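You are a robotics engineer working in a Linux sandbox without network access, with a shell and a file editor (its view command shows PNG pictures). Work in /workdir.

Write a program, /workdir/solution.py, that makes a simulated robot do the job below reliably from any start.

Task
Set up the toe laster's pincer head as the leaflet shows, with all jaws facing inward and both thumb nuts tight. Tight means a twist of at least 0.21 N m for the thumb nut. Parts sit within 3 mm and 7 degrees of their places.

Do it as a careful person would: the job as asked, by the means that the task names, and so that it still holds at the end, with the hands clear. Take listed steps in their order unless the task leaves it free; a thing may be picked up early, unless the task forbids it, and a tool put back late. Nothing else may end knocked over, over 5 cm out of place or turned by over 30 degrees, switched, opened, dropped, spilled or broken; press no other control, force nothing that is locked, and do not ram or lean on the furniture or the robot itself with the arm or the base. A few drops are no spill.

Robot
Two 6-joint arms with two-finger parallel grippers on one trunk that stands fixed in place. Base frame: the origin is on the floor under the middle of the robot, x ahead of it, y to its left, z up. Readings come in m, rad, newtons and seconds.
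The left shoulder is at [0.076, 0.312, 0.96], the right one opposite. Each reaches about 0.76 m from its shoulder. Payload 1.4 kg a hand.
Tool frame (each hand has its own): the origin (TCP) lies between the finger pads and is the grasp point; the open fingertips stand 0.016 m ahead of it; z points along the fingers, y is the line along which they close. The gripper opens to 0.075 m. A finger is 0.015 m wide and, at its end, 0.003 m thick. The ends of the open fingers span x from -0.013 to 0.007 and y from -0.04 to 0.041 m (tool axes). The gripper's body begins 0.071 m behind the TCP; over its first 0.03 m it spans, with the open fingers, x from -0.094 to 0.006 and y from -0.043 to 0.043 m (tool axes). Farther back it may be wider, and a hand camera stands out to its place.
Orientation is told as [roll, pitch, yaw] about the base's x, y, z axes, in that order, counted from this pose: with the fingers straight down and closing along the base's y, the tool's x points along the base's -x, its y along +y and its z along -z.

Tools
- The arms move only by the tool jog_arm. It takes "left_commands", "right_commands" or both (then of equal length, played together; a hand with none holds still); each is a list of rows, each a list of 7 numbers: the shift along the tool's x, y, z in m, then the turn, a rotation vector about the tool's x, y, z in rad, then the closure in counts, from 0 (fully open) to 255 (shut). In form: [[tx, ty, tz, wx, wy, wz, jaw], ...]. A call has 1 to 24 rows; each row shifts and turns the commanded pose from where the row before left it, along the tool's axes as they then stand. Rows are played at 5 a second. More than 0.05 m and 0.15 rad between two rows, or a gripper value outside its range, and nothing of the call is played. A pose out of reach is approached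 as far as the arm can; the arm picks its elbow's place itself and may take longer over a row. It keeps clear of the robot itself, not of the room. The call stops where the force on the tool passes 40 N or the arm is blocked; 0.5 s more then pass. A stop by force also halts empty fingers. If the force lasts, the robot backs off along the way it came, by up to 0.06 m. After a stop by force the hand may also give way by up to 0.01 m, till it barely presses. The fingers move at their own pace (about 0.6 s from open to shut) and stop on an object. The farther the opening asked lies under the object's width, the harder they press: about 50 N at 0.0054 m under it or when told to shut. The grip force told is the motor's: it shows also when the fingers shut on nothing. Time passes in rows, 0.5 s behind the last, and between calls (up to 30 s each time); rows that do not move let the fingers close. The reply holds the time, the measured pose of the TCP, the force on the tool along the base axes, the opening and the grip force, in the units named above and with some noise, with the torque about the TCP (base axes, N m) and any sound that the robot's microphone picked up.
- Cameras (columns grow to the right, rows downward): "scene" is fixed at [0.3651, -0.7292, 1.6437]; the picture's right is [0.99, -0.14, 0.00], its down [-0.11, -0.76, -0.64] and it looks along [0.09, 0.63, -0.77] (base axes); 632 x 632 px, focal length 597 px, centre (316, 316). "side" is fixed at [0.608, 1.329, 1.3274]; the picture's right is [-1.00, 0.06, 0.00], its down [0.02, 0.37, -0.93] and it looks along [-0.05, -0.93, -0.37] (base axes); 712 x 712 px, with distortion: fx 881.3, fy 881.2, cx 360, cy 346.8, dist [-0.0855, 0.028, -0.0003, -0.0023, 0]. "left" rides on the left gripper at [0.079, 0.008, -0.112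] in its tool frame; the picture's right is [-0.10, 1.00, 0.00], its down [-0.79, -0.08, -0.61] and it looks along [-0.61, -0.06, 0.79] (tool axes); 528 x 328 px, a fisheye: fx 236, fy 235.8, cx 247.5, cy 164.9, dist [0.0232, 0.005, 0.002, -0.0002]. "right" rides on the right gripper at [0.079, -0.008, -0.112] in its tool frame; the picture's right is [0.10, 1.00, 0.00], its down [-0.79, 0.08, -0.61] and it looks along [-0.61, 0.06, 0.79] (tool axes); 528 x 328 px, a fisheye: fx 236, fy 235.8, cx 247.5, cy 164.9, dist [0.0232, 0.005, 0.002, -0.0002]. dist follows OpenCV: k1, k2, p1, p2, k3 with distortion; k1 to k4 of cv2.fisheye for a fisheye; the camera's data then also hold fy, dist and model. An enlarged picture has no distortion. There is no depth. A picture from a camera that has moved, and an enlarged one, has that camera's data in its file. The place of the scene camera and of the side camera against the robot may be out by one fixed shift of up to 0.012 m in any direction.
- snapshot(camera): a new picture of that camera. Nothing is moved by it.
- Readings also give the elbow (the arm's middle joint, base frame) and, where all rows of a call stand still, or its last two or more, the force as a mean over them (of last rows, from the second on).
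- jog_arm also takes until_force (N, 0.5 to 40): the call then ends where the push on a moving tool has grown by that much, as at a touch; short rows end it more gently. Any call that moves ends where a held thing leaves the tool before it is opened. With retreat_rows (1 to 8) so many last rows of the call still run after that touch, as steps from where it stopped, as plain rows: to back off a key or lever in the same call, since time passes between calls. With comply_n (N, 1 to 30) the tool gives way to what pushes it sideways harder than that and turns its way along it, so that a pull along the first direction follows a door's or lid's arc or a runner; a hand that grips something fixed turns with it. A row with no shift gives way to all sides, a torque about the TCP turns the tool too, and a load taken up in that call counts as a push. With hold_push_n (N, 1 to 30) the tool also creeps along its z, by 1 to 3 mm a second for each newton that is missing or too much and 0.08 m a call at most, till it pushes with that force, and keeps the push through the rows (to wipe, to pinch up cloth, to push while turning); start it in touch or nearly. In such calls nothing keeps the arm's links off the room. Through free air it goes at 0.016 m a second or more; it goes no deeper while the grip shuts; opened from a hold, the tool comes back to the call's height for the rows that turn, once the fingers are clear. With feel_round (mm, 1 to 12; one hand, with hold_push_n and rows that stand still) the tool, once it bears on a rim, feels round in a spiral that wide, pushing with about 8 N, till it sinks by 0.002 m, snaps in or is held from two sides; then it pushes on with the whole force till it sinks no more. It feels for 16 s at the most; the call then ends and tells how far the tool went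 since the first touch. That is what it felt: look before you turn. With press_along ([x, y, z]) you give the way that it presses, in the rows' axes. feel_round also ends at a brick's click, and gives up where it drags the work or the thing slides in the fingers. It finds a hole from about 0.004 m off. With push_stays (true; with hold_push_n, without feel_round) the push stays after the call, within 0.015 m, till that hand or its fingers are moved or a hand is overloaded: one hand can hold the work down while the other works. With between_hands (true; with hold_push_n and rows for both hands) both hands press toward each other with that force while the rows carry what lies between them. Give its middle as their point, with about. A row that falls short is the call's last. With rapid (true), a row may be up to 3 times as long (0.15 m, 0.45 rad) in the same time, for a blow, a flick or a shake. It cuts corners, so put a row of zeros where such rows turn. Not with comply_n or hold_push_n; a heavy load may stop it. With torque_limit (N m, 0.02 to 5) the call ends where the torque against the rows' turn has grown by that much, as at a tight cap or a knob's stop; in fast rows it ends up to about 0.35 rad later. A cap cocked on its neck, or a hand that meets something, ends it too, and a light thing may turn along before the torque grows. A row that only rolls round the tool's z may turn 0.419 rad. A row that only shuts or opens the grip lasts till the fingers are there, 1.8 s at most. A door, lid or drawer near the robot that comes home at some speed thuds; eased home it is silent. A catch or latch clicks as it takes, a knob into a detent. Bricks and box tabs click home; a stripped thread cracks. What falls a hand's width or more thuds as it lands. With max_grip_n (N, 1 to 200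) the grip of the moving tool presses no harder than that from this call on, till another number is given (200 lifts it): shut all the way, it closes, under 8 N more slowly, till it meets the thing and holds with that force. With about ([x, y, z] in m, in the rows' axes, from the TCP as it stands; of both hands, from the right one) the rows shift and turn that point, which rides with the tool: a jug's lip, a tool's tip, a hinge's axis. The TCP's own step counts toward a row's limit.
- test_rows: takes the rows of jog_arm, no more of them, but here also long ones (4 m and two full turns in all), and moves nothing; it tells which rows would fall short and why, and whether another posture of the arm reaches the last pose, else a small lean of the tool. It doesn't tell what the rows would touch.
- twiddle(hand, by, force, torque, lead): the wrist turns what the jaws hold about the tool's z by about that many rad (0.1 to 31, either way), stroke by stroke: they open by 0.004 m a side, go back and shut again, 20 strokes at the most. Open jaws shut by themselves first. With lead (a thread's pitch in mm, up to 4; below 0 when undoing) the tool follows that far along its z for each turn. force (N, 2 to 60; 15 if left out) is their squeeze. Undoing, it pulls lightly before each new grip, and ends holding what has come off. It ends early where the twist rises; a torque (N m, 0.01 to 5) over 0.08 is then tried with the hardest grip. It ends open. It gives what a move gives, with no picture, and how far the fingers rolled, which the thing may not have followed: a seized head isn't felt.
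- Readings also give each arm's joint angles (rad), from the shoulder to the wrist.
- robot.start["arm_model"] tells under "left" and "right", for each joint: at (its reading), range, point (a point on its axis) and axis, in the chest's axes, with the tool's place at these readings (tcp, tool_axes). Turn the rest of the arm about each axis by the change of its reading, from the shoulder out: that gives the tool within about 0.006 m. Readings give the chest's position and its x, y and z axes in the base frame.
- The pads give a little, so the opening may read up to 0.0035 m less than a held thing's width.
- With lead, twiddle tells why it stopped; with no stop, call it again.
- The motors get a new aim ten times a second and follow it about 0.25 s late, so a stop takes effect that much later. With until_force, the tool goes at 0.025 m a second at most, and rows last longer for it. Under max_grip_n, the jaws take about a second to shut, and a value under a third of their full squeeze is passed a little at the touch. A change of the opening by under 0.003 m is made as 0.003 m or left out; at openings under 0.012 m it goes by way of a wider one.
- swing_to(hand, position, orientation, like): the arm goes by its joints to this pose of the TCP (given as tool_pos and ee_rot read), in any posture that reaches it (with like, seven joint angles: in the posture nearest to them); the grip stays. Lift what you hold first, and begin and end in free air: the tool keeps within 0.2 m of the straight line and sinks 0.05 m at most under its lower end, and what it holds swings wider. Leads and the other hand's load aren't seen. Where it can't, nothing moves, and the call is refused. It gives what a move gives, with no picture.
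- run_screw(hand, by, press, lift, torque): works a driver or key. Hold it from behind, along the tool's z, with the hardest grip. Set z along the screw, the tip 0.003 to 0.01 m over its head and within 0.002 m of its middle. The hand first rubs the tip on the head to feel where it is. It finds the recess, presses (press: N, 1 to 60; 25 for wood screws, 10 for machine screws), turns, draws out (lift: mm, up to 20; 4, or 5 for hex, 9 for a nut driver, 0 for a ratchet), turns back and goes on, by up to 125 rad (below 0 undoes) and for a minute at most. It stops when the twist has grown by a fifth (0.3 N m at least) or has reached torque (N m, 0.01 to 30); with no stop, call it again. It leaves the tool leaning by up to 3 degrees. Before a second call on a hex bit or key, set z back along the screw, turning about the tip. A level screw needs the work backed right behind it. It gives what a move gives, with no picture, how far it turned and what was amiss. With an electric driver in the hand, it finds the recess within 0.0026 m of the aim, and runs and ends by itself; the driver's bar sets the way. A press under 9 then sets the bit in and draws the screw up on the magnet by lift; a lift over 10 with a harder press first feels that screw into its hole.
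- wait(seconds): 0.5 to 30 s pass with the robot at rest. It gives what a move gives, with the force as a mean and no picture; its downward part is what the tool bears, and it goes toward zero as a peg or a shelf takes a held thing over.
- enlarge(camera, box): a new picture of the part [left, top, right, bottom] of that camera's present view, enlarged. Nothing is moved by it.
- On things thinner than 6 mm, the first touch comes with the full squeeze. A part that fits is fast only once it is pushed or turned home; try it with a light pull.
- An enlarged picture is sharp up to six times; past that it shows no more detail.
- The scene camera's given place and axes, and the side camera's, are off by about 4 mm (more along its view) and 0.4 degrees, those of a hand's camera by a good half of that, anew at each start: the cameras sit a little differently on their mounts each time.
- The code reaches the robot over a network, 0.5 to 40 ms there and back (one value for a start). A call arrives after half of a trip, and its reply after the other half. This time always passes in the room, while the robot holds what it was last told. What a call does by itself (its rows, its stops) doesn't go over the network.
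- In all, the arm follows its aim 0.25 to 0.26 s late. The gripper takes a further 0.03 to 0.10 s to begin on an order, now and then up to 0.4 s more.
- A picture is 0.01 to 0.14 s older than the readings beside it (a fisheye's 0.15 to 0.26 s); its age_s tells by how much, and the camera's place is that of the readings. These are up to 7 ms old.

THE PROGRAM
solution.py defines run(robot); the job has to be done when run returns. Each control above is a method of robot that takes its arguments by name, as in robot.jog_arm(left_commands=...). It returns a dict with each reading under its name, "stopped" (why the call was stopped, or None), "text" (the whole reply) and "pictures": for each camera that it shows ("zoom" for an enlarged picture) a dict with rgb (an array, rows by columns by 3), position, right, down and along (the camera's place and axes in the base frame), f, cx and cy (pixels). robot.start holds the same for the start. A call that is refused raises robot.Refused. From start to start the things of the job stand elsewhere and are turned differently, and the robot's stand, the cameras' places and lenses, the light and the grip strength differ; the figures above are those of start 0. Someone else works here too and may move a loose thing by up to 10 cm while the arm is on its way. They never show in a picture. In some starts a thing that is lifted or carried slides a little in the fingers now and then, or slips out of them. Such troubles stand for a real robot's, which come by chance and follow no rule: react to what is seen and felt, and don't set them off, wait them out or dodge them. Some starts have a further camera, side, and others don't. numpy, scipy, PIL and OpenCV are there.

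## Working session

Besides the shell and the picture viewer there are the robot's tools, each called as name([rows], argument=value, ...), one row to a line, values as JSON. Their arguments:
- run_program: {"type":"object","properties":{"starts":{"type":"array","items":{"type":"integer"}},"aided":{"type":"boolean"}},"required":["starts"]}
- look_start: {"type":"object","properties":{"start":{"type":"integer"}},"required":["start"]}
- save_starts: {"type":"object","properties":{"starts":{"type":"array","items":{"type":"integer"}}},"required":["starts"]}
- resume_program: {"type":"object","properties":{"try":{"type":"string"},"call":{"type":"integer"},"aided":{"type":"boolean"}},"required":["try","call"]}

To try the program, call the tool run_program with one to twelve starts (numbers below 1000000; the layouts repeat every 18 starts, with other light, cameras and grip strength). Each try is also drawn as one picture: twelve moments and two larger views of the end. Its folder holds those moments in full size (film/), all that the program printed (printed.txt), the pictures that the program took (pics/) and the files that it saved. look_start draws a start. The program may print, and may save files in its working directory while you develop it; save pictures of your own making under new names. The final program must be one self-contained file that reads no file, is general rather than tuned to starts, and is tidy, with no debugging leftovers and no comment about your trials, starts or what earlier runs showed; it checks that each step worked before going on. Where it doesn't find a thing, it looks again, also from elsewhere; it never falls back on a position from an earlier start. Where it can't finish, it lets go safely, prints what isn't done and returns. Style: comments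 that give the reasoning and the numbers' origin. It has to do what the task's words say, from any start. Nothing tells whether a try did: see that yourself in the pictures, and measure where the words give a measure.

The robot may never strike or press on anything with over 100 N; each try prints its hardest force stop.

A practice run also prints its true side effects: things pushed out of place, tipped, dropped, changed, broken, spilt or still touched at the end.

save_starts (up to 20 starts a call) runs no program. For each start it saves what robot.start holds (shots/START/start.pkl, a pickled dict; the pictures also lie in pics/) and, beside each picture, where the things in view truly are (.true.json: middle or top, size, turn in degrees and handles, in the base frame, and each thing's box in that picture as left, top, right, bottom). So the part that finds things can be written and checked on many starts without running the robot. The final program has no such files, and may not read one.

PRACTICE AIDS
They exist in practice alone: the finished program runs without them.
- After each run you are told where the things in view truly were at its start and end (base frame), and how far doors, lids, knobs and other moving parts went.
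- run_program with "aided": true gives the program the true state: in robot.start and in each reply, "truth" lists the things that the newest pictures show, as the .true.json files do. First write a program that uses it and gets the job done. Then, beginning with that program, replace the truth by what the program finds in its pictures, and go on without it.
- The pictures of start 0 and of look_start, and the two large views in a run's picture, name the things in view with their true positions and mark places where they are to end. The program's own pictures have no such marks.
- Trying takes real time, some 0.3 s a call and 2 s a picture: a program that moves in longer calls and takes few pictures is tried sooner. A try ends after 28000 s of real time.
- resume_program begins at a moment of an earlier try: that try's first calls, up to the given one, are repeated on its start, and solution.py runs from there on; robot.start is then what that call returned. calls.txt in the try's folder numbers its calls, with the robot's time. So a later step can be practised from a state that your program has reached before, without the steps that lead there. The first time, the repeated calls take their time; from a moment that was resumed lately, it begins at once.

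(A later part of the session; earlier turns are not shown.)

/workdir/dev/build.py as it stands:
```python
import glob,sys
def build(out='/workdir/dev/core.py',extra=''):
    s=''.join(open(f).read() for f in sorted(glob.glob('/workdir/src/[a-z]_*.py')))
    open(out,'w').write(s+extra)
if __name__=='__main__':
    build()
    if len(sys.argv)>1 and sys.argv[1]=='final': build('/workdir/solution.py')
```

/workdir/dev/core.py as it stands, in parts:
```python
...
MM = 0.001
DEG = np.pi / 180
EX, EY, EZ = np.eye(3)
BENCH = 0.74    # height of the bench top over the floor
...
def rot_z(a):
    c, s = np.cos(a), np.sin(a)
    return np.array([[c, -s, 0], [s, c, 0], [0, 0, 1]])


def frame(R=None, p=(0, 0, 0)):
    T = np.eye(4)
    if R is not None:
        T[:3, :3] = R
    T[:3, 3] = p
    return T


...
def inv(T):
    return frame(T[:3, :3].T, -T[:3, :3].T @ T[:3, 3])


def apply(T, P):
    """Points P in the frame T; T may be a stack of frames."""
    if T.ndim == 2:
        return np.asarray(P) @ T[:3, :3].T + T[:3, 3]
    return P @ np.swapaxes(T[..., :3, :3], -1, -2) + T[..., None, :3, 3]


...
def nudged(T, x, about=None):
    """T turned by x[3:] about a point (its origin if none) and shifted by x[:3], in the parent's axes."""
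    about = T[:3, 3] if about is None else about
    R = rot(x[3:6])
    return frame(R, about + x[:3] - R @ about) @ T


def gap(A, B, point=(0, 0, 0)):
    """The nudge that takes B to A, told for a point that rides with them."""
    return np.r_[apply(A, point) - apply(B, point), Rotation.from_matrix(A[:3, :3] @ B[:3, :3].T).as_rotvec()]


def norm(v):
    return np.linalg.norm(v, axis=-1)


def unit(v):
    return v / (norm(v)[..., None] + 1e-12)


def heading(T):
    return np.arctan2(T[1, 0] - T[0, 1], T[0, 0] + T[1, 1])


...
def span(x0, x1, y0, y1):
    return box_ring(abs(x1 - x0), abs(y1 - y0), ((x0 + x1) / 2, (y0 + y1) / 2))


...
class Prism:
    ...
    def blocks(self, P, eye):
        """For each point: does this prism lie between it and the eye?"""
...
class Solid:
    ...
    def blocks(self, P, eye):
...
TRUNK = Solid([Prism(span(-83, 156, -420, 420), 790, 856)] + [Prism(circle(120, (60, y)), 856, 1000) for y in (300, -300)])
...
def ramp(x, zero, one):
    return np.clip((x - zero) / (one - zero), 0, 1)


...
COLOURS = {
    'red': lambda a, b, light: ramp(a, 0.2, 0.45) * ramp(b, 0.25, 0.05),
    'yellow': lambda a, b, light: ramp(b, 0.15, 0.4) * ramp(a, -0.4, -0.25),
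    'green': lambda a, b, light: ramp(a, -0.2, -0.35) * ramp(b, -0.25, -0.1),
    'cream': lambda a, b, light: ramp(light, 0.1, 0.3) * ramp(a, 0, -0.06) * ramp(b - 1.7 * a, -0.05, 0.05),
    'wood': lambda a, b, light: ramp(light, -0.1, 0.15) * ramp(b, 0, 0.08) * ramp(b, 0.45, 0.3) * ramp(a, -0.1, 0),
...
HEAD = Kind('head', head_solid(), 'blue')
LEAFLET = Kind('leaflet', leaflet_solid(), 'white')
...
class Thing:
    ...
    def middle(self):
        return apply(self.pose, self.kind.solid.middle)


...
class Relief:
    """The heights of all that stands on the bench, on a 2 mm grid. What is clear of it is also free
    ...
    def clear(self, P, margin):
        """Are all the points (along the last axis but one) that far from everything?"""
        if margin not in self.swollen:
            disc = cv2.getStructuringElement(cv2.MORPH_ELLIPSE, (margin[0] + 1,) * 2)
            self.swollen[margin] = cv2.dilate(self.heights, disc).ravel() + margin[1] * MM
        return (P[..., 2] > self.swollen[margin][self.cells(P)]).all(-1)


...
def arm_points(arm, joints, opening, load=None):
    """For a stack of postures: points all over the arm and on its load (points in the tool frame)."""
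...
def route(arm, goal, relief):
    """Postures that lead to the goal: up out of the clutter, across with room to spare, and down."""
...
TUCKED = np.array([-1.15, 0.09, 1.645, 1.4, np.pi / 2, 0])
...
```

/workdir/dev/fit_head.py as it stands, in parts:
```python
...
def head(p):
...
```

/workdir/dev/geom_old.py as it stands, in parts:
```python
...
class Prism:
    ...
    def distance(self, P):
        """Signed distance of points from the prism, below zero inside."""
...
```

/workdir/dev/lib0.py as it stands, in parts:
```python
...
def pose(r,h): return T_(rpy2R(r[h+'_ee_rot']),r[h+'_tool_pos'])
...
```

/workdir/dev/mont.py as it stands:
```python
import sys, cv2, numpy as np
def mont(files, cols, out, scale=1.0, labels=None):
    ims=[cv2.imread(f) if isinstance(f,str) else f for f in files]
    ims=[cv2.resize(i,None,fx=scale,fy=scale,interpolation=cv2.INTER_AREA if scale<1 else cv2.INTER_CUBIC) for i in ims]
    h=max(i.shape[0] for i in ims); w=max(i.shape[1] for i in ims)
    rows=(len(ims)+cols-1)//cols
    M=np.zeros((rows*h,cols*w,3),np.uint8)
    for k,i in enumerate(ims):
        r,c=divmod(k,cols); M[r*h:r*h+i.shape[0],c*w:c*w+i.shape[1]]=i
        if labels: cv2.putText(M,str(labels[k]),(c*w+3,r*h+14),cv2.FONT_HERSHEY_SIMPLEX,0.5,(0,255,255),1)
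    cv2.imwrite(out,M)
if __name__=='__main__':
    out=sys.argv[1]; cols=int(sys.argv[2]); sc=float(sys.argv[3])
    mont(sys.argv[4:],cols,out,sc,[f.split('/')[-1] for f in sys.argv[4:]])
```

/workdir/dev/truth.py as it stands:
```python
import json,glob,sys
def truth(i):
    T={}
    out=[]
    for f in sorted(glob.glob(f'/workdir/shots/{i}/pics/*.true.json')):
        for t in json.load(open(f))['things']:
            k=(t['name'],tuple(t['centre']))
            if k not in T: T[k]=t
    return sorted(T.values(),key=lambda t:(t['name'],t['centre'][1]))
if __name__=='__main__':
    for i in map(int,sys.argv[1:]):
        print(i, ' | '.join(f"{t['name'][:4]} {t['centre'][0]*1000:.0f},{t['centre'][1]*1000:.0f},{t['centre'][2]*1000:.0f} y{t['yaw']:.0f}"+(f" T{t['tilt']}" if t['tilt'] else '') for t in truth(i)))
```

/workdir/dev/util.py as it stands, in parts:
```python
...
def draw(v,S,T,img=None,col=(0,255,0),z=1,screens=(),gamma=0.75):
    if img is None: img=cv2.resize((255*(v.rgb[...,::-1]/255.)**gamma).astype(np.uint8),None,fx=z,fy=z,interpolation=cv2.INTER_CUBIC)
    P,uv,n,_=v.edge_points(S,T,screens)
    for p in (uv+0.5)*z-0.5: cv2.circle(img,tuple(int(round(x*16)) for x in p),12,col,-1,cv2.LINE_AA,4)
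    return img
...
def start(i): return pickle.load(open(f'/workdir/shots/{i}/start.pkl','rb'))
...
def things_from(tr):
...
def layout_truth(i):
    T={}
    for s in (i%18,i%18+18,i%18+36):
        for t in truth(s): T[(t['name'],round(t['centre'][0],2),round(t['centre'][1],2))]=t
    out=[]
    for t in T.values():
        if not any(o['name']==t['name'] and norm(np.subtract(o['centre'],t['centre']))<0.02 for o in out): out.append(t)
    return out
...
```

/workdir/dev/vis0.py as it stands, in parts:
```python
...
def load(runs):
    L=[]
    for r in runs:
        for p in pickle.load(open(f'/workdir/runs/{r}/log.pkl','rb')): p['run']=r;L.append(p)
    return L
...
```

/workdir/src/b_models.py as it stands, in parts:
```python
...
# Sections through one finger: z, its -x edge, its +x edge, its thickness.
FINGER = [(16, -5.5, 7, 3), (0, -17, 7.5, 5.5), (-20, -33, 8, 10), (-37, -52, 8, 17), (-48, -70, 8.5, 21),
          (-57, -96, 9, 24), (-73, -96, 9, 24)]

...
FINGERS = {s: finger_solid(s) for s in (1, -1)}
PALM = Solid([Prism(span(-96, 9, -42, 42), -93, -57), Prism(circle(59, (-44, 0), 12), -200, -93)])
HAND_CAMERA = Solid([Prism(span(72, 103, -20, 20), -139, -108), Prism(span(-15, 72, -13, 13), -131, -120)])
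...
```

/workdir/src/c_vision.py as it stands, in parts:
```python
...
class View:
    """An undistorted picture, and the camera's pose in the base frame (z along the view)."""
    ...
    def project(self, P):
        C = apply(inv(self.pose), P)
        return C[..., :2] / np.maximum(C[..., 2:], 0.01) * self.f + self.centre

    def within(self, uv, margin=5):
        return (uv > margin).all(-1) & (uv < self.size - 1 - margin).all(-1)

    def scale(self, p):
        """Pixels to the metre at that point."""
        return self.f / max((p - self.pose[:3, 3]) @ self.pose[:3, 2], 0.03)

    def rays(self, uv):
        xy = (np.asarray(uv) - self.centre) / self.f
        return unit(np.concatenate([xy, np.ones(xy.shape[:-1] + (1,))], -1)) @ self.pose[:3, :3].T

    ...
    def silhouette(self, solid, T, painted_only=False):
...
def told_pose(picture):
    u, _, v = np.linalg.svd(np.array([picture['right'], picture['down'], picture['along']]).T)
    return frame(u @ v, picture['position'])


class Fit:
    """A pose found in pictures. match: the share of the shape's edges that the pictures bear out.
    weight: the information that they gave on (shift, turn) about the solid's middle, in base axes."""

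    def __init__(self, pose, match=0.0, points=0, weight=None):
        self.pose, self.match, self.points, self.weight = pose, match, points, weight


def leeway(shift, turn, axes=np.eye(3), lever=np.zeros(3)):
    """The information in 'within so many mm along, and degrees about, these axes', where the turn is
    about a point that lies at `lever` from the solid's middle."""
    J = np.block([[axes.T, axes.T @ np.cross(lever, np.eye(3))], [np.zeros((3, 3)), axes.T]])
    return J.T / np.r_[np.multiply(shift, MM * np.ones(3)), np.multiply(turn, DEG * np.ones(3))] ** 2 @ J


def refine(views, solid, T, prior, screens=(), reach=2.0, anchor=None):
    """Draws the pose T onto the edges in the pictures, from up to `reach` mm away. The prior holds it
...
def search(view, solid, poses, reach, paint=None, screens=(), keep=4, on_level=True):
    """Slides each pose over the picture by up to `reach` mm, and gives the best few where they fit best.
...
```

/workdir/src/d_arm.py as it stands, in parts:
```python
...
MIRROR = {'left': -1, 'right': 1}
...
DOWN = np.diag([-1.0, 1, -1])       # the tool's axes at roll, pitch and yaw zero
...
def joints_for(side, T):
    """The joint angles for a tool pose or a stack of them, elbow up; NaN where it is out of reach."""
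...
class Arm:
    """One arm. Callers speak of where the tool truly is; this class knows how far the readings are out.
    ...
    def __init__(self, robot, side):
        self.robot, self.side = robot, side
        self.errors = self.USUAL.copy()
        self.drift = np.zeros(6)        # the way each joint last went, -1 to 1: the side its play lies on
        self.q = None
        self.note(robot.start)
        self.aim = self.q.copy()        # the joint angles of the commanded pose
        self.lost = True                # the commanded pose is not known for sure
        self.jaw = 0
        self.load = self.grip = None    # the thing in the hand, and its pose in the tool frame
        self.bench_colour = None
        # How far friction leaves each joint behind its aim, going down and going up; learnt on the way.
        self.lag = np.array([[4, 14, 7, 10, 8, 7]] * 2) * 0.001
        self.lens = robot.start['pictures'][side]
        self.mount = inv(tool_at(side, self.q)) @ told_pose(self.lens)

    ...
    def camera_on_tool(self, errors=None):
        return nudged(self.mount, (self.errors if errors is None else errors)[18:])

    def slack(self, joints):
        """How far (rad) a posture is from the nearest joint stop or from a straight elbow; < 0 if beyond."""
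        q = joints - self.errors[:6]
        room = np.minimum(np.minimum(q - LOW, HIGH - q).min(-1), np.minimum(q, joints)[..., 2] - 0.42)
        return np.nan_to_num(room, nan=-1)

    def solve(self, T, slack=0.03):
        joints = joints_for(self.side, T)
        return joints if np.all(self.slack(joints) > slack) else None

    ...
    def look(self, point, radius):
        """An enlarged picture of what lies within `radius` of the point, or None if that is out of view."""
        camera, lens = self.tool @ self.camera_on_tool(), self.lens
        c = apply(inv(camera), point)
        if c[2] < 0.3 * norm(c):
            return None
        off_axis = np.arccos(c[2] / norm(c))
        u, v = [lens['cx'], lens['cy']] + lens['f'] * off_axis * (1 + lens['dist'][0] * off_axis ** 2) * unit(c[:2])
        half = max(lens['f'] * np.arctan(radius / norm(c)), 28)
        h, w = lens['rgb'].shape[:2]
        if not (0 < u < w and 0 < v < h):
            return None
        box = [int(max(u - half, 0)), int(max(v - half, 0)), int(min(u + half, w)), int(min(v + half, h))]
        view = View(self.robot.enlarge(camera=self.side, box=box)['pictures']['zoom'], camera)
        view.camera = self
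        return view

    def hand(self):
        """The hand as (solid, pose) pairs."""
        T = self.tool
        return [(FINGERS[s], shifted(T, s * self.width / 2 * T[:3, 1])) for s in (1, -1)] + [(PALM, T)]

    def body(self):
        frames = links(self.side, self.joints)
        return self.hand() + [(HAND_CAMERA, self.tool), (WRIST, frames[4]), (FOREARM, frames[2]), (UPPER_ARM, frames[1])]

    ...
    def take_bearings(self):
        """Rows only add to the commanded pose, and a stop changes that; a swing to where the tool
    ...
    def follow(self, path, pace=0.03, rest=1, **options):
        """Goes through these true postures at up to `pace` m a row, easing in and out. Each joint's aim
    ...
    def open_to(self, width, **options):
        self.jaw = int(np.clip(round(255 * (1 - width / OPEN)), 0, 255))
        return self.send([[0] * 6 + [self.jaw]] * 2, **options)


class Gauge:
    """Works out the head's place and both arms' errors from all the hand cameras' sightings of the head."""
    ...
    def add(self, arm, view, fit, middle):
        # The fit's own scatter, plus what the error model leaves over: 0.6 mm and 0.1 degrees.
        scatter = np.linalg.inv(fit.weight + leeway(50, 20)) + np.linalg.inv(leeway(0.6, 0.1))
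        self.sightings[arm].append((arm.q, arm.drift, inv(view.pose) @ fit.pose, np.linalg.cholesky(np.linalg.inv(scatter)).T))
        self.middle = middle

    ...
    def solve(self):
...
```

```bash
cd /workdir; cat > src/g_world.py <<'E'


# ================================================================ seeing the bench

class FixedCamera:
    def __init__(self, robot, name):
        self.robot, self.name, self.lens = robot, name, robot.start['pictures'][name]
        self.pose = told_pose(self.lens)
        self.bench_colour = None

    def whole(self):
        h, w = self.lens['rgb'].shape[:2]
        return self.enlarged([0, 0, w, h])

    def look(self, point, radius):
        c, lens = apply(inv(self.pose), point), self.lens
        xy = c[:2] / max(c[2], 0.01)
        u, v = [lens['cx'], lens['cy']] + lens['f'] * xy * (1 + lens.get('dist', [0])[0] * xy @ xy)
        box = box_around(u, v, lens['f'] * radius / norm(c), lens)
        return box and self.enlarged(box)

    def enlarged(self, box):
        view = View(self.robot.enlarge(camera=self.name, box=box)['pictures']['zoom'], self.pose)
        view.camera = self
        return view


ON_BENCH = leeway([20, 20, 0.7], [0.3, 0.3, 20])    # a thing that rests on the bench can only slide and turn


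class World:
    """What is known of the things on the bench, and the ways to find out more."""

    def __init__(self, robot):
        self.arms = [Arm(robot, side) for side in MIRROR]
        self.cameras = [FixedCamera(robot, name) for name in ('scene', 'side') if name in robot.start['pictures']]
        self.things, self.head = [], None

    def solids(self, but=None):
        held = [arm.load for arm in self.arms]
        return [(t.kind.solid, t.pose) for t in self.things if t is not but and t not in held]

    def screens(self, view, but=None):
        """All known solids that show in the picture."""
        solids = self.solids(but) + [(TRUNK, np.eye(4))]
        for arm in self.arms:
            solids += arm.hand() if view.camera is arm else arm.body()
            if arm.load not in (None, but):
                solids.append((arm.load.kind.solid, arm.tool @ arm.grip))
        eye, axis = view.pose[:3, 3], view.rays(view.size / 2)
        field = np.arccos((view.rays(view.size * [[0, 0], [0, 1], [1, 0], [1, 1]]) @ axis).min())

        def shows(solid, T):
            to = apply(T, solid.middle) - eye
            return norm(to) < solid.radius or np.arccos(unit(to) @ axis) < field + np.arcsin(solid.radius / norm(to))
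        return [pair for pair in solids if shows(*pair)]

    def learn_bench_colour(self, view):
        """From the bare bench round the head."""
        P = apply(self.head.pose, np.mgrid[-0.2:0.15:0.015, -0.45:0.45:0.015, 0:1].reshape(3, -1).T)
        P = P[view.within(view.project(P))]
        for solid, T in self.screens(view):
            P = P[~solid.blocks(apply(inv(T), P + MM * EZ), apply(inv(T), view.pose[:3, 3]))]
        u, v = view.project(P).astype(int).T
        view.camera.bench_samples += list(np.log(view.soft[v, u] + 8))
        if view.camera.bench_samples:
            view.camera.bench_colour = np.median(view.camera.bench_samples, 0)

    @staticmethod
    def paint(view, colour):
        r, g, b = np.moveaxis(np.log(view.soft + 8) - view.camera.bench_colour, -1, 0)
        return COLOURS[colour](r - g, g - b, g).astype(np.float32)

    def judge(self, view, kind, fit, paint, screens):
        """Scores a fit from 0 to 1 by its edges, by the colour within it, and by the lack of it round it."""
        shape = view.silhouette(kind.solid, fit.pose, painted_only=True)
        width = max(3, int(4 * MM * view.scale(apply(fit.pose, kind.solid.middle))))
        rim = cv2.dilate(shape.astype(np.uint8), np.ones((2 * width + 1,) * 2, np.uint8)) > view.silhouette(kind.solid, fit.pose)
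        shares = []
        for mask in (shape, rim):
            v, u = np.nonzero(mask)
            v, u = v[::len(v) // 300 + 1], u[::len(u) // 300 + 1]
            eye = view.pose[:3, 3]
            P = eye + view.rays(np.c_[u, v]) * norm(apply(fit.pose, kind.solid.middle) - eye)
            seen = np.ones(len(P), bool)
            for solid, T in screens:
                seen &= ~solid.blocks(apply(inv(T), P), apply(inv(T), eye))
            shares.append(paint[v, u][seen].sum() / (seen.sum() + 10))
        fit.fill = shares[0] - shares[1]
        fit.score = fit.match * fit.points / (fit.points + 15) * (0.35 + 0.65 * ramp(fit.fill, 0, 0.6))
        return fit

    def spot(self, view, kind, poses, reach, but=None, prior=ON_BENCH, keep=4):
        """The best fit of the kind in the picture, within `reach` mm of any of these poses."""
        screens, paint = self.screens(view, but), self.paint(view, kind.colour)
        fits = [Fit(poses[0])]
        for T in search(view, kind.solid, poses, reach, paint, screens, keep):
            fit = refine([view], kind.solid, T, prior, screens, reach=4)
            fits.append(self.judge(view, kind, fit, paint, screens))
        return max(fits, key=lambda fit: fit.score)

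    # ---- the head

    def find_head(self, camera):
        """Its blue paint gives it away: no other patch of that size on the bench has it."""
        view = camera.whole()
        r, g, b = np.moveaxis(np.log(view.soft + 4), -1, 0)
        blue = (ramp(b - r, 0.3, 0.6) * ramp(b - g, 0.1, 0.25)).astype(np.float32)
        grid = np.moveaxis(np.mgrid[0.15:0.9:0.005, -0.6:0.6:0.005, 0:1][..., 0], 0, -1) + (BENCH + 0.012) * EZ
        uv = view.project(grid).astype(np.float32)
        share = cv2.blur(cv2.remap(blue, uv[..., 0], uv[..., 1], cv2.INTER_LINEAR), (52, 52))
        at = grid[np.unravel_index(share.argmax(), share.shape)] * [1, 1, 0] + BENCH * EZ
        screens = self.screens(view)
        poses = search(view, HEAD.solid, [frame(rot_z(a * DEG), at) for a in range(-30, 31, 5)], 60, blue, screens, 2)
        return max([refine([view], HEAD.solid, T, leeway([20, 20, 5], [0.5, 0.5, 5]), screens, 10) for T in poses]
                   + [Fit(frame(None, at))], key=lambda fit: fit.match)

    def sight_head(self, view, shift, turn, pose=None):
        """The head as this picture has it, taken to be within so many mm and degrees of where it is known."""
        screens, T = self.screens(view, self.head), self.head.pose if pose is None else pose
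        poses = [T]
        if shift > 5:
            eye, axis = view.pose[:3, 3], view.pose[:3, 2]
            rolls = np.arange(-(turn // 2), turn // 2 + 1) * 2 * DEG
            poses = search(view, HEAD.solid, [nudged(T, np.r_[0, 0, 0, axis * a], eye) for a in rolls], shift,
                           None, screens, 2, on_level=False) or poses
            poses = [refine([view], HEAD.solid, P, leeway(shift, turn), screens, 14).pose for P in poses]
        return max((refine([view], HEAD.solid, P, leeway(shift, turn), screens, 3) for P in poses), key=lambda fit: fit.match)
E
python3 - <<'E'
s=open('/workdir/src/c_vision.py').read()
s=s.replace('''        self.pose, self.match, self.points, self.weight = pose, match, points, weight
''','''        self.pose, self.match, self.points, self.weight = pose, match, points, weight
        self.score = self.fill = 0.0
''')
s=s.replace('''class Fit:''','''def box_around(u, v, half, lens):
    """The box to enlarge, or None if its middle is not in the picture."""
    h, w = lens['rgb'].shape[:2]
    half = max(half, 28)    # more than some six times enlarged, a picture shows no more
    if 0 < u < w and 0 < v < h:
        return [int(max(u - half, 0)), int(max(v - half, 0)), int(min(u + half, w)), int(min(v + half, h))]
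    return None


class Fit:''')
open('/workdir/src/c_vision.py','w').write(s)
s=open('/workdir/src/d_arm.py').read()
s=s.replace('''        half = max(lens['f'] * np.arctan(radius / norm(c)), 28)
        h, w = lens['rgb'].shape[:2]
        if not (0 < u < w and 0 < v < h):
            return None
        box = [int(max(u - half, 0)), int(max(v - half, 0)), int(min(u + half, w)), int(min(v + half, h))]
''','''        box = box_around(u, v, lens['f'] * np.arctan(radius / norm(c)), lens)
        if box is None:
            return None
''')
s=s.replace("        self.bench_colour = None\n","        self.bench_colour, self.bench_samples = None, []\n")
open('/workdir/src/d_arm.py','w').write(s)
s=open('/workdir/src/g_world.py').read()
s=s.replace("        self.bench_colour = None\n","        self.bench_colour, self.bench_samples = None, []\n")
open('/workdir/src/g_world.py','w').write(s)
E
cat > src/h_job.py <<'E'


# ================================================================ the job

class Setback(Exception):
    """A step did not work out; the job looks at how things stand and plans anew."""


class Job:
    def __init__(self, robot):
        self.robot, self.world = robot, World(robot)
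        self.arms = self.world.arms
        self.rng = np.random.default_rng(0)
        self.gauge = None

    # ---- getting about

    def relief(self, but=None, floor=BENCH):
        return Relief(self.world.solids(but), floor)

    def travel(self, arm, joints, relief):
        arm.take_bearings()
        path = None if joints is None else route(arm, joints, relief)
        if path is None:
            raise Setback(f'no way for the {arm.side} arm')
        if not arm.follow(path, 0.04):
            raise Setback(f'{arm.side} arm stopped: {arm.reply["stopped"]}')

    def park(self, arm, relief=None):
        if abs(arm.joints - TUCKED).max() > 0.15:
            self.travel(arm, TUCKED, relief or self.relief())

    def viewpoints(self, arm, target, near, far, relief):
        """Postures, clear of everything, in which the hand camera has the target in its middle."""
        n = 800
        R = (Rotation.from_rotvec(self.rng.normal(0, 0.45, (n, 3)) * [1, 1, 0])
             * Rotation.from_rotvec(np.outer(self.rng.uniform(-np.pi, np.pi, n), EZ))).as_matrix() @ DOWN
        T = np.tile(np.eye(4), (n, 1, 1))
        T[:, :3, :3] = R
        # Aimed a little above the picture's middle, where the fingers are not in the way.
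        ahead = apply(arm.mount, np.outer(self.rng.uniform(near, far, n), unit(np.array([0, -0.25, 1]))))
        T[:, :3, 3] = target - (R @ ahead[..., None])[..., 0]
        joints = joints_for(arm.side, T)
        joints = joints[(arm.slack(joints) > 0.15) & (R[:, 2, 2] < -0.4)]
        return joints[relief.clear(arm_points(arm, joints, arm.width), (30, 30))]

    # ---- gauging the arms

    def gauge_arm(self, arm):
        """Looks at the head from postures as unlike each other as can be."""
        world, relief = self.world, self.relief(floor=BENCH + 0.085)    # no loose part is taller
        choice = self.viewpoints(arm, world.head.middle, 0.22, 0.4, relief)
        tour = [choice[norm(choice - choice.mean(0)).argmin()]]
        for _ in range(8):
            tour.append(choice[norm(choice[:, None] - np.array(tour)).min(1).argmax()])
        seen = 0
        while tour:
            joints = tour.pop(norm(np.array(tour) - arm.joints).argmin() if seen else 0)
            try:
                self.travel(arm, joints, relief)
            except Setback:
                continue
            view = arm.look(world.head.middle, 0.19)
            # The readings may be 6 degrees out: some 50 mm at this distance.
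            fit = world.sight_head(view, *((60, 8) if seen == 0 else (30, 4) if seen < 3 else (12, 1.5)))
            if fit.match > 0.4:
                seen += 1
                self.gauge.add(arm, view, fit, HEAD.solid.middle)
                self.solve_gauge()
                view.pose = arm.tool @ arm.camera_on_tool()
                world.learn_bench_colour(view)
        self.park(arm, relief)
        return seen

    def solve_gauge(self):
        self.gauge.solve()
        self.world.head.pose = self.gauge.head
E
cd dev; python3 build.py; cat > /workdir/dev/harness.py <<'E'
from util import *
import traceback
LOG=None
def P(*a): print(*a,file=LOG,flush=True)
def f(v,n=1): return '['+' '.join(('%.'+str(n)+'f')%x for x in v)+']'
def g6(x): return f(np.r_[x[:3]/MM,x[3:]/DEG])
def begin(robot):
    global LOG
    LOG=open('o.txt','w')
    return int(os.getcwd().split('start')[-1].split('_')[0])
E
cat > /workdir/solution.py <<'E'
import sys
sys.path.insert(0,'/workdir/dev')
from harness import *
def run(robot):
    S=begin(robot);t0=time.time()
    job=Job(robot);w=job.world
    fit=w.find_head(w.cameras[0]);P('head',fit.pose[:3,3],fit.match)
    w.head=Thing(HEAD,frame(rot_z(heading(fit.pose)),(*fit.pose[:2,3],BENCH)));w.things=[w.head]+[t for t in things_from(layout_truth(S)) if t.kind is LEAFLET]
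    job.gauge=Gauge(job.arms,w.head.pose)
    o=w.sight_head;k=[0]
    def sh(view,shift,turn,pose=None):
        fit=o(view,shift,turn,pose);P('  sight',shift,'match %.2f'%fit.match,fit.points,g6(gap(fit.pose,w.head.pose,HEAD.solid.middle)),'t %.0f'%(time.time()-t0))
        k[0]+=1;cv2.imwrite('v%02d.jpg'%k[0],draw(view,HEAD.solid,fit.pose,screens=w.screens(view,w.head)));return fit
    w.sight_head=sh
    for a in job.arms: job.park(a,job.relief(floor=BENCH+.085))
    for a in job.arms:
        P(a.side,job.gauge_arm(a));P(f(a.errors[:6]/DEG),f(a.errors[6:12]/DEG,2),f(a.errors[12:18]/DEG,2),g6(a.errors[18:]),w.head.pose[:2,3],heading(w.head.pose)/DEG,a.bench_colour)
    for a in job.arms:
        for wd in (0.075,0.03):
            a.open_to(wd);v=a.look(apply(a.tool,(0,0,0)),0.05);img=None
            for s,T in a.hand()[:2]:
                fit=refine([v],s,T,leeway(3,0.2),reach=4);P(a.side,wd,a.width,'finger',fit.match,fit.points,g6(gap(inv(a.tool)@fit.pose,inv(a.tool)@T,(0,0,0))));img=draw(v,s,fit.pose,img)
            cv2.imwrite(f'f_{a.side}_{wd}.jpg',img)
    P(time.time()-t0,a.reply['time'])
E
```

```text
(no output)
```

run_program(starts=[5,6], aided=true)

```text
start 5: the program ran to its end; ended at 117 s after 54 calls; force stops 0; side effects: none; picture: runs/011_start5/film.png
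truly, at the start (base frame, m): toe pincer middle [0.309, -0.224, 0.777], turned -58.0 degrees; corner pincer middle [0.465, 0.298, 0.777], turned 146.0 degrees; corner pincer middle [0.36, -0.437, 0.777], turned 40.0 degrees; side pincer middle [0.221, 0.323, 0.783], turned -85.0 degrees; side pincer middle [0.27, -0.263, 0.783], turned -89.0 degrees; side pincer middle [0.23, 0.232, 0.783], turned -85.0 degrees; side pincer middle [0.234, 0.186, 0.783], turned -85.0 degrees; insole pad middle [0.428, 0.17, 0.75], turned 79.0 degrees; last guide middle [0.232, -0.483, 0.759], turned 79.0 degrees; wiper plate middle [0.365, 0.365, 0.745], turned 173.0 degrees; wiper plate middle [0.506, -0.315, 0.745], turned 96.0 degrees; thumb nut middle [0.443, 0.232, 0.748], turned -90.0 degrees; thumb nut middle [0.201, -0.33, 0.748], turned 71.0 degrees; pincer holder middle [0.232, 0.255, 0.75], turned -85.0 degrees; pincer holder middle [0.276, -0.318, 0.75], turned -89.0 degrees; leaflet middle [0.66, 0.028, 0.873], turned -93.0 degrees
truly, at the end (base frame, m): toe pincer middle [0.309, -0.224, 0.777], turned -58.0 degrees; corner pincer middle [0.465, 0.298, 0.777], turned 146.0 degrees; corner pincer middle [0.36, -0.437, 0.777], turned 40.0 degrees; side pincer middle [0.221, 0.323, 0.783], turned -85.0 degrees; side pincer middle [0.27, -0.263, 0.783], turned -89.0 degrees; side pincer middle [0.23, 0.232, 0.783], turned -85.0 degrees; side pincer middle [0.234, 0.186, 0.783], turned -85.0 degrees; insole pad middle [0.428, 0.17, 0.75], turned 79.0 degrees; last guide middle [0.232, -0.483, 0.759], turned 79.0 degrees; wiper plate middle [0.365, 0.365, 0.745], turned 173.0 degrees; wiper plate middle [0.506, -0.315, 0.745], turned 96.0 degrees; thumb nut middle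 [0.443, 0.232, 0.748], turned -90.0 degrees; thumb nut middle [0.201, -0.33, 0.748], turned 71.0 degrees; pincer holder middle [0.276, -0.318, 0.75], turned -89.0 degrees; pincer holder middle [0.232, 0.255, 0.75], turned -85.0 degrees

start 6: the program ran to its end; ended at 112 s after 55 calls; force stops 0; side effects: none; picture: runs/011_start6/film.png
truly, at the start (base frame, m): toe pincer middle [0.431, -0.367, 0.777], turned -175.0 degrees; corner pincer middle [0.62, 0.032, 0.777], turned -117.0 degrees; corner pincer middle [0.521, -0.361, 0.777], turned -93.0 degrees; side pincer middle [0.342, 0.239, 0.783], turned -75.0 degrees; side pincer middle [0.33, -0.369, 0.783], turned -93.0 degrees; side pincer middle [0.365, 0.15, 0.783], turned -75.0 degrees; side pincer middle [0.377, 0.106, 0.783], turned -75.0 degrees; insole pad middle [0.469, 0.011, 0.75], turned 88.0 degrees; last guide middle [0.429, -0.617, 0.759], turned -88.0 degrees; wiper plate middle [0.6, 0.178, 0.745], turned -173.0 degrees; wiper plate middle [0.522, -0.498, 0.745], turned 88.0 degrees; thumb nut middle [0.687, -0.097, 0.748], turned -123.0 degrees; thumb nut middle [0.341, -0.141, 0.748], turned -38.0 degrees; pincer holder middle [0.332, -0.425, 0.75], turned -93.0 degrees; pincer holder middle [0.364, 0.174, 0.75], turned -75.0 degrees
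truly, at the end (base frame, m): toe pincer middle [0.431, -0.367, 0.777], turned -175.0 degrees; corner pincer middle [0.62, 0.032, 0.777], turned -117.0 degrees; corner pincer middle [0.521, -0.361, 0.777], turned -93.0 degrees; side pincer middle [0.342, 0.239, 0.783], turned -75.0 degrees; side pincer middle [0.33, -0.369, 0.783], turned -93.0 degrees; side pincer middle [0.365, 0.15, 0.783], turned -75.0 degrees; side pincer middle [0.377, 0.106, 0.783], turned -75.0 degrees; insole pad middle [0.469, 0.011, 0.75], turned 88.0 degrees; last guide middle [0.429, -0.617, 0.759], turned -88.0 degrees; wiper plate middle [0.6, 0.178, 0.745], turned -173.0 degrees; wiper plate middle [0.522, -0.498, 0.745], turned 88.0 degrees; thumb nut middle [0.687, -0.097, 0.748], turned -123.0 degrees; thumb nut middle [0.341, -0.141, 0.748], turned -38.0 degrees; pincer holder middle [0.332, -0.425, 0.75], turned -93.0 degrees
```

```bash
cd /workdir/runs; cat 011_start5/o.txt; grep -v sight 011_start6/o.txt; grep sight 011_start6/o.txt | cut -c9-22 | tr '\n' ' '; python3 ../dev/mont.py ../view/a.png 4 0.7 011_start5/v0[1357].jpg 011_start6/v0[26].jpg 011_start5/f_left*.jpg
```

```text
head [ 0.386 -0.04   0.749] 0.8677227472896284
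  sight 60 match 0.88 1620 [-10.5 -12.1 -9.9 0.6 1.4 -3.5] t 15
  sight 30 match 0.81 1298 [-3.0 -1.7 -0.8 -0.7 -1.8 -1.4] t 20
  sight 30 match 0.83 1513 [-0.2 0.3 0.5 -0.1 0.2 0.0] t 24
  sight 12 match 0.88 1662 [1.8 1.6 -2.0 0.2 -0.1 0.2] t 28
  sight 12 match 0.87 1774 [-0.8 -0.7 1.1 -0.4 0.1 -0.2] t 32
  sight 12 match 0.87 1601 [1.8 0.0 1.7 -0.1 -0.1 0.0] t 35
  sight 12 match 0.87 1693 [-0.9 0.2 0.7 0.0 0.3 0.1] t 44
  sight 12 match 0.80 1470 [-0.7 0.7 -0.1 0.1 0.1 -0.0] t 49
  sight 12 match 0.85 1845 [0.2 -0.2 -0.7 -0.1 0.3 -0.2] t 53
left 9
[0.3 0.1 -1.1 0.2 1.2 3.0] [0.00 0.04 0.16 0.15 0.28 -0.00] [0.15 0.05 -0.00 0.02 -0.03 0.04] [1.7 -0.0 -0.9 -0.2 -0.0 -0.0] [ 0.386 -0.052] -0.23476578095424452 [4.903 4.781 4.609]
  sight 60 match 0.86 1711 [-22.9 -15.1 -20.9 -2.8 6.1 2.9] t 64
  sight 30 match 0.84 1640 [1.9 -2.7 14.8 0.7 2.9 1.9] t 68
  sight 30 match 0.74 1145 [6.9 5.6 1.9 0.2 -0.0 -0.7] t 73
  sight 12 match 0.82 1646 [1.9 -2.6 -0.6 -0.2 -0.4 -0.2] t 77
  sight 12 match 0.88 1679 [0.2 0.5 0.9 0.5 0.3 0.1] t 82
  sight 12 match 0.88 1624 [1.6 0.3 0.8 0.3 -0.0 -0.1] t 90
  sight 12 match 0.88 1621 [0.6 1.0 0.0 0.3 0.1 0.2] t 95
  sight 12 match 0.85 1559 [2.9 -3.3 -0.4 -0.1 0.0 -0.4] t 99
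  sight 12 match 0.80 1539 [1.0 -2.5 -1.9 0.1 0.2 -0.4] t 104
right 9
[2.2 -0.5 -0.3 -5.1 1.6 2.3] [0.00 0.04 0.01 0.27 0.15 -0.00] [0.16 0.01 0.00 -0.00 0.13 0.02] [0.4 -3.1 -0.6 0.1 -0.1 0.1] [ 0.399 -0.04 ] 1.9423161996008365 [4.707 4.563 4.334]
left 0.075 0.0752 finger 0.5274204878607686 264 [-1.6 0.0 -0.4 0.2 -0.0 -0.1]
left 0.075 0.0752 finger 0.47001626797338436 265 [2.0 0.8 -1.4 -0.1 -0.1 -0.1]
left 0.03 0.0296 finger 0.4086584281633118 368 [-2.2 0.3 1.5 0.4 -0.2 -0.1]
left 0.03 0.0296 finger 0.46014574532105823 363 [-1.9 -0.3 1.1 -0.3 -0.2 0.1]
right 0.075 0.0752 finger 0.515218335598454 257 [-1.0 -0.0 -0.6 0.1 0.0 0.0]
right 0.075 0.0752 finger 0.46360963145674317 271 [-1.4 -0.2 -0.6 -0.1 0.0 0.1]
right 0.03 0.03 finger 0.46128980147975124 361 [-2.1 0.6 1.6 0.3 -0.2 -0.1]
right 0.03 0.03 finger 0.47541382999699705 385 [-1.8 0.2 3.8 0.3 -0.2 0.4]
115.21475791931152 117.0
head [ 0.481 -0.145  0.741] 0.5732230265747149
left 9
[-0.0 -0.1 -0.6 1.0 -0.3 -0.0] [0.00 0.03 0.19 0.33 0.31 0.00] [0.13 0.00 0.00 -0.00 0.03 0.04] [2.8 -1.5 -1.9 -0.1 -0.1 0.0] [ 0.478 -0.152] -0.2584302110640554 [4.722 4.619 4.363]
right 9
[-0.4 -0.1 -0.1 2.3 0.8 -0.5] [-0.00 0.00 0.10 0.06 -0.10 0.00] [0.14 0.02 -0.00 0.01 0.04 0.05] [1.4 0.2 0.1 0.2 -0.0 -0.0] [ 0.476 -0.155] -0.4499536237134931 [4.513 4.375 4.076]
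left 0.075 0.0751 finger 0.504269252132211 270 [-1.6 -0.4 0.0 0.2 -0.0 -0.1]
left 0.075 0.0751 finger 0.48221750816370446 262 [-0.7 -0.4 -0.8 -0.1 -0.1 -0.0]
left 0.03 0.0304 finger 0.27991337860863513 361 [-0.9 0.5 -1.3 0.2 -0.0 -0.0]
left 0.03 0.0304 finger 0.39725887421364614 360 [-1.3 -0.9 0.2 -0.3 -0.1 0.1]
right 0.075 0.0751 finger 0.47155447101819353 268 [-1.2 -0.5 0.0 0.1 -0.0 -0.0]
right 0.075 0.0751 finger 0.5183185827308637 266 [-1.5 -0.5 0.0 -0.1 0.0 0.1]
right 0.03 0.0302 finger 0.5101603962642516 368 [-2.2 0.0 2.2 0.4 -0.2 -0.0]
right 0.03 0.0302 finger 0.4901482530181642 369 [-1.4 -0.8 1.3 -0.3 -0.1 0.2]
108.52152752876282 111.6
60 match 0.88  30 match 0.82  30 match 0.86  12 match 0.87  12 match 0.78  12 match 0.88  12 match 0.80  12 match 0.89  12 match 0.89  60 match 0.87  30 match 0.82  30 match 0.84  12 match 0.86  12 match 0.83  12 match 0.87  12 match 0.81  12 match 0.86  12 match 0.81  
```

View /workdir/view/a.png

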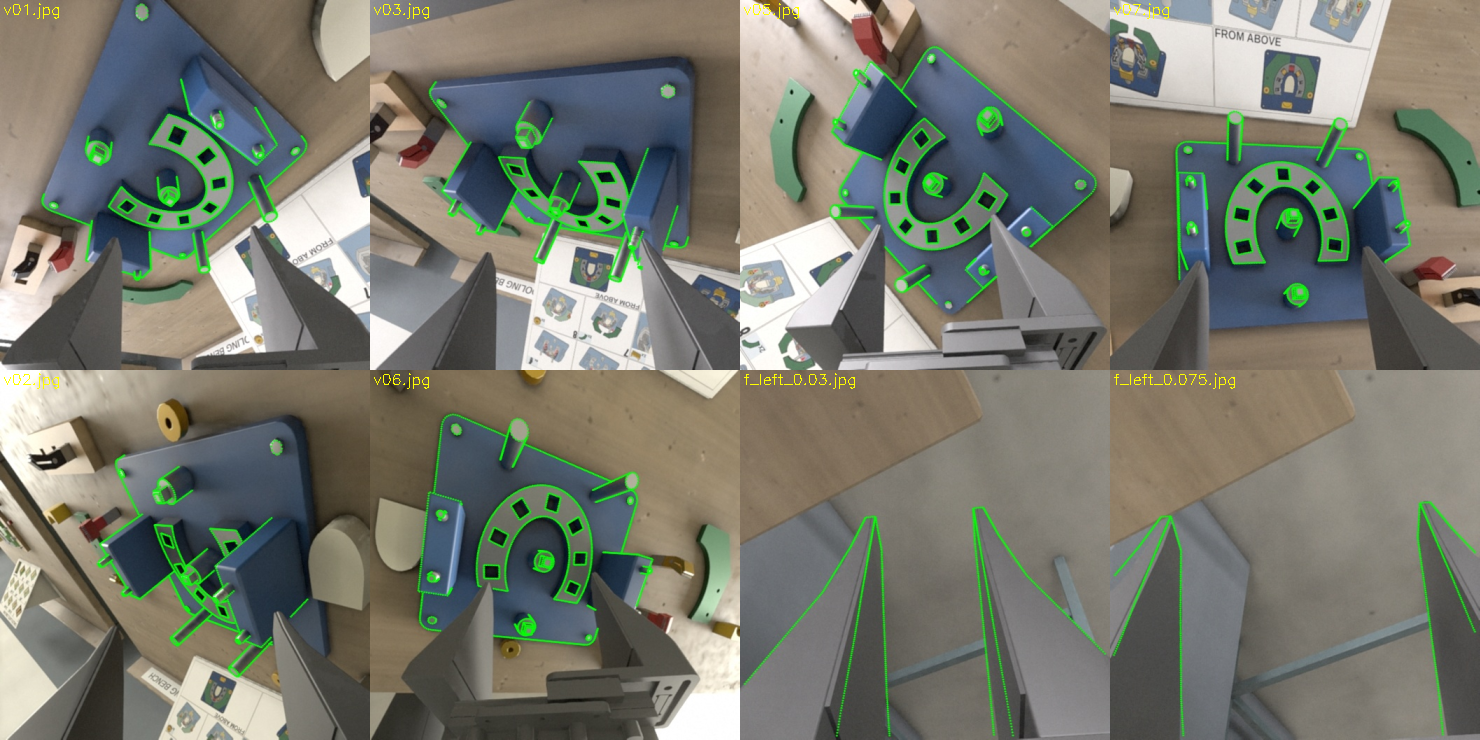

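```bash
cd /workdir; python3 - <<'E'
s=open('solution.py').read()
i=s.index("    for a in job.arms:\n        for wd")
s=s[:i]+"    pickle.dump(({a.side:(r,a.mount) for a,r in job.gauge.sightings.items()},fit.pose),open('g.pkl','wb'))\n"
open('solution.py','w').write(s)
s=open('src/b_models.py').read()
s=s.replace('''FINGER = [(16, -5.5, 7, 3), (0, -17, 7.5, 5.5), (-20, -33, 8, 10), (-37, -52, 8, 17), (-48, -70, 8.5, 21),
          (-57, -96, 9, 24), (-73, -96, 9, 24)]''','''FINGER = [(16, -6.5, 6.5, 3), (0, -18, 6.5, 5.5), (-20, -34, 6.5, 10), (-37, -53, 6.5, 17), (-48, -71, 7, 21),
          (-57, -96, 7, 24), (-73, -96, 7, 24)]''').replace("span(-96, 9, -42, 42)","span(-96, 7, -42, 42)")
open('src/b_models.py','w').write(s)
E
cd dev; python3 build.py
```

```text
(no output)
```

run_program(starts=[5,17], aided=true)

```text
start 5: the program ran to its end; ended at 112 s after 46 calls; force stops 0; side effects: none; picture: runs/012_start5/film.png
truly, at the start (base frame, m): toe pincer middle [0.309, -0.224, 0.777], turned -58.0 degrees; corner pincer middle [0.465, 0.298, 0.777], turned 146.0 degrees; corner pincer middle [0.36, -0.437, 0.777], turned 40.0 degrees; side pincer middle [0.221, 0.323, 0.783], turned -85.0 degrees; side pincer middle [0.27, -0.263, 0.783], turned -89.0 degrees; side pincer middle [0.23, 0.232, 0.783], turned -85.0 degrees; side pincer middle [0.234, 0.186, 0.783], turned -85.0 degrees; insole pad middle [0.428, 0.17, 0.75], turned 79.0 degrees; last guide middle [0.232, -0.483, 0.759], turned 79.0 degrees; wiper plate middle [0.365, 0.365, 0.745], turned 173.0 degrees; wiper plate middle [0.506, -0.315, 0.745], turned 96.0 degrees; thumb nut middle [0.443, 0.232, 0.748], turned -90.0 degrees; thumb nut middle [0.201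, -0.33, 0.748], turned 71.0 degrees; pincer holder middle [0.232, 0.255, 0.75], turned -85.0 degrees; pincer holder middle [0.276, -0.318, 0.75], turned -89.0 degrees; leaflet middle [0.66, 0.028, 0.873], turned -93.0 degrees
truly, at the end (base frame, m): toe pincer middle [0.309, -0.224, 0.777], turned -58.0 degrees; corner pincer middle [0.465, 0.298, 0.777], turned 146.0 degrees; corner pincer middle [0.36, -0.437, 0.777], turned 40.0 degrees; side pincer middle [0.221, 0.323, 0.783], turned -85.0 degrees; side pincer middle [0.27, -0.263, 0.783], turned -89.0 degrees; side pincer middle [0.23, 0.232, 0.783], turned -85.0 degrees; side pincer middle [0.234, 0.186, 0.783], turned -85.0 degrees; insole pad middle [0.428, 0.17, 0.75], turned 79.0 degrees; last guide middle [0.232, -0.483, 0.759], turned 79.0 degrees; wiper plate middle [0.365, 0.365, 0.745], turned 173.0 degrees; wiper plate middle [0.506, -0.315, 0.745], turned 96.0 degrees; thumb nut middle [0.443, 0.232, 0.748], turned -90.0 degrees; thumb nut middle [0.201, -0.33, 0.748], turned 71.0 degrees; pincer holder middle [0.276, -0.318, 0.75], turned -89.0 degrees; pincer holder middle [0.232, 0.255, 0.75], turned -85.0 degrees

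start 17: the program ran to its end; ended at 97 s after 47 calls; force stops 0; side effects: none; picture: runs/012_start17/film.png
truly, at the start (base frame, m): toe pincer middle [0.573, -0.624, 0.777], turned 15.0 degrees; corner pincer middle [0.469, 0.071, 0.777], turned 141.0 degrees; corner pincer middle [0.29, -0.318, 0.777], turned 45.0 degrees; side pincer middle [0.341, 0.186, 0.783], turned -75.0 degrees; side pincer middle [0.373, -0.437, 0.783], turned -94.0 degrees; side pincer middle [0.365, 0.098, 0.783], turned -75.0 degrees; side pincer middle [0.376, 0.053, 0.783], turned -75.0 degrees; insole pad middle [0.328, -0.131, 0.75], turned 164.0 degrees; last guide middle [0.604, -0.421, 0.759], turned 18.0 degrees; wiper plate middle [0.625, 0.155, 0.745], turned -62.0 degrees; wiper plate middle [0.52, -0.527, 0.745], turned 90.0 degrees; thumb nut middle [0.498, 0.003, 0.748], turned 48.0 degrees; thumb nut middle [0.584, -0.364, 0.748], turned 94.0 degrees; pincer holder middle [0.373, -0.492, 0.75], turned -94.0 degrees; pincer holder middle [0.363, 0.121, 0.75], turned -75.0 degrees
truly, at the end (base frame, m): toe pincer middle [0.573, -0.624, 0.777], turned 15.0 degrees; corner pincer middle [0.469, 0.071, 0.777], turned 141.0 degrees; corner pincer middle [0.29, -0.318, 0.777], turned 45.0 degrees; side pincer middle [0.341, 0.186, 0.783], turned -75.0 degrees; side pincer middle [0.373, -0.437, 0.783], turned -94.0 degrees; side pincer middle [0.365, 0.098, 0.783], turned -75.0 degrees; side pincer middle [0.376, 0.053, 0.783], turned -75.0 degrees; insole pad middle [0.328, -0.131, 0.75], turned 164.0 degrees; last guide middle [0.604, -0.421, 0.759], turned 18.0 degrees; wiper plate middle [0.625, 0.155, 0.745], turned -62.0 degrees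; wiper plate middle [0.52, -0.527, 0.745], turned 90.0 degrees; thumb nut middle [0.498, 0.003, 0.748], turned 48.0 degrees; thumb nut middle [0.584, -0.364, 0.748], turned 94.0 degrees; pincer holder middle [0.373, -0.492, 0.75], turned -94.0 degrees
```

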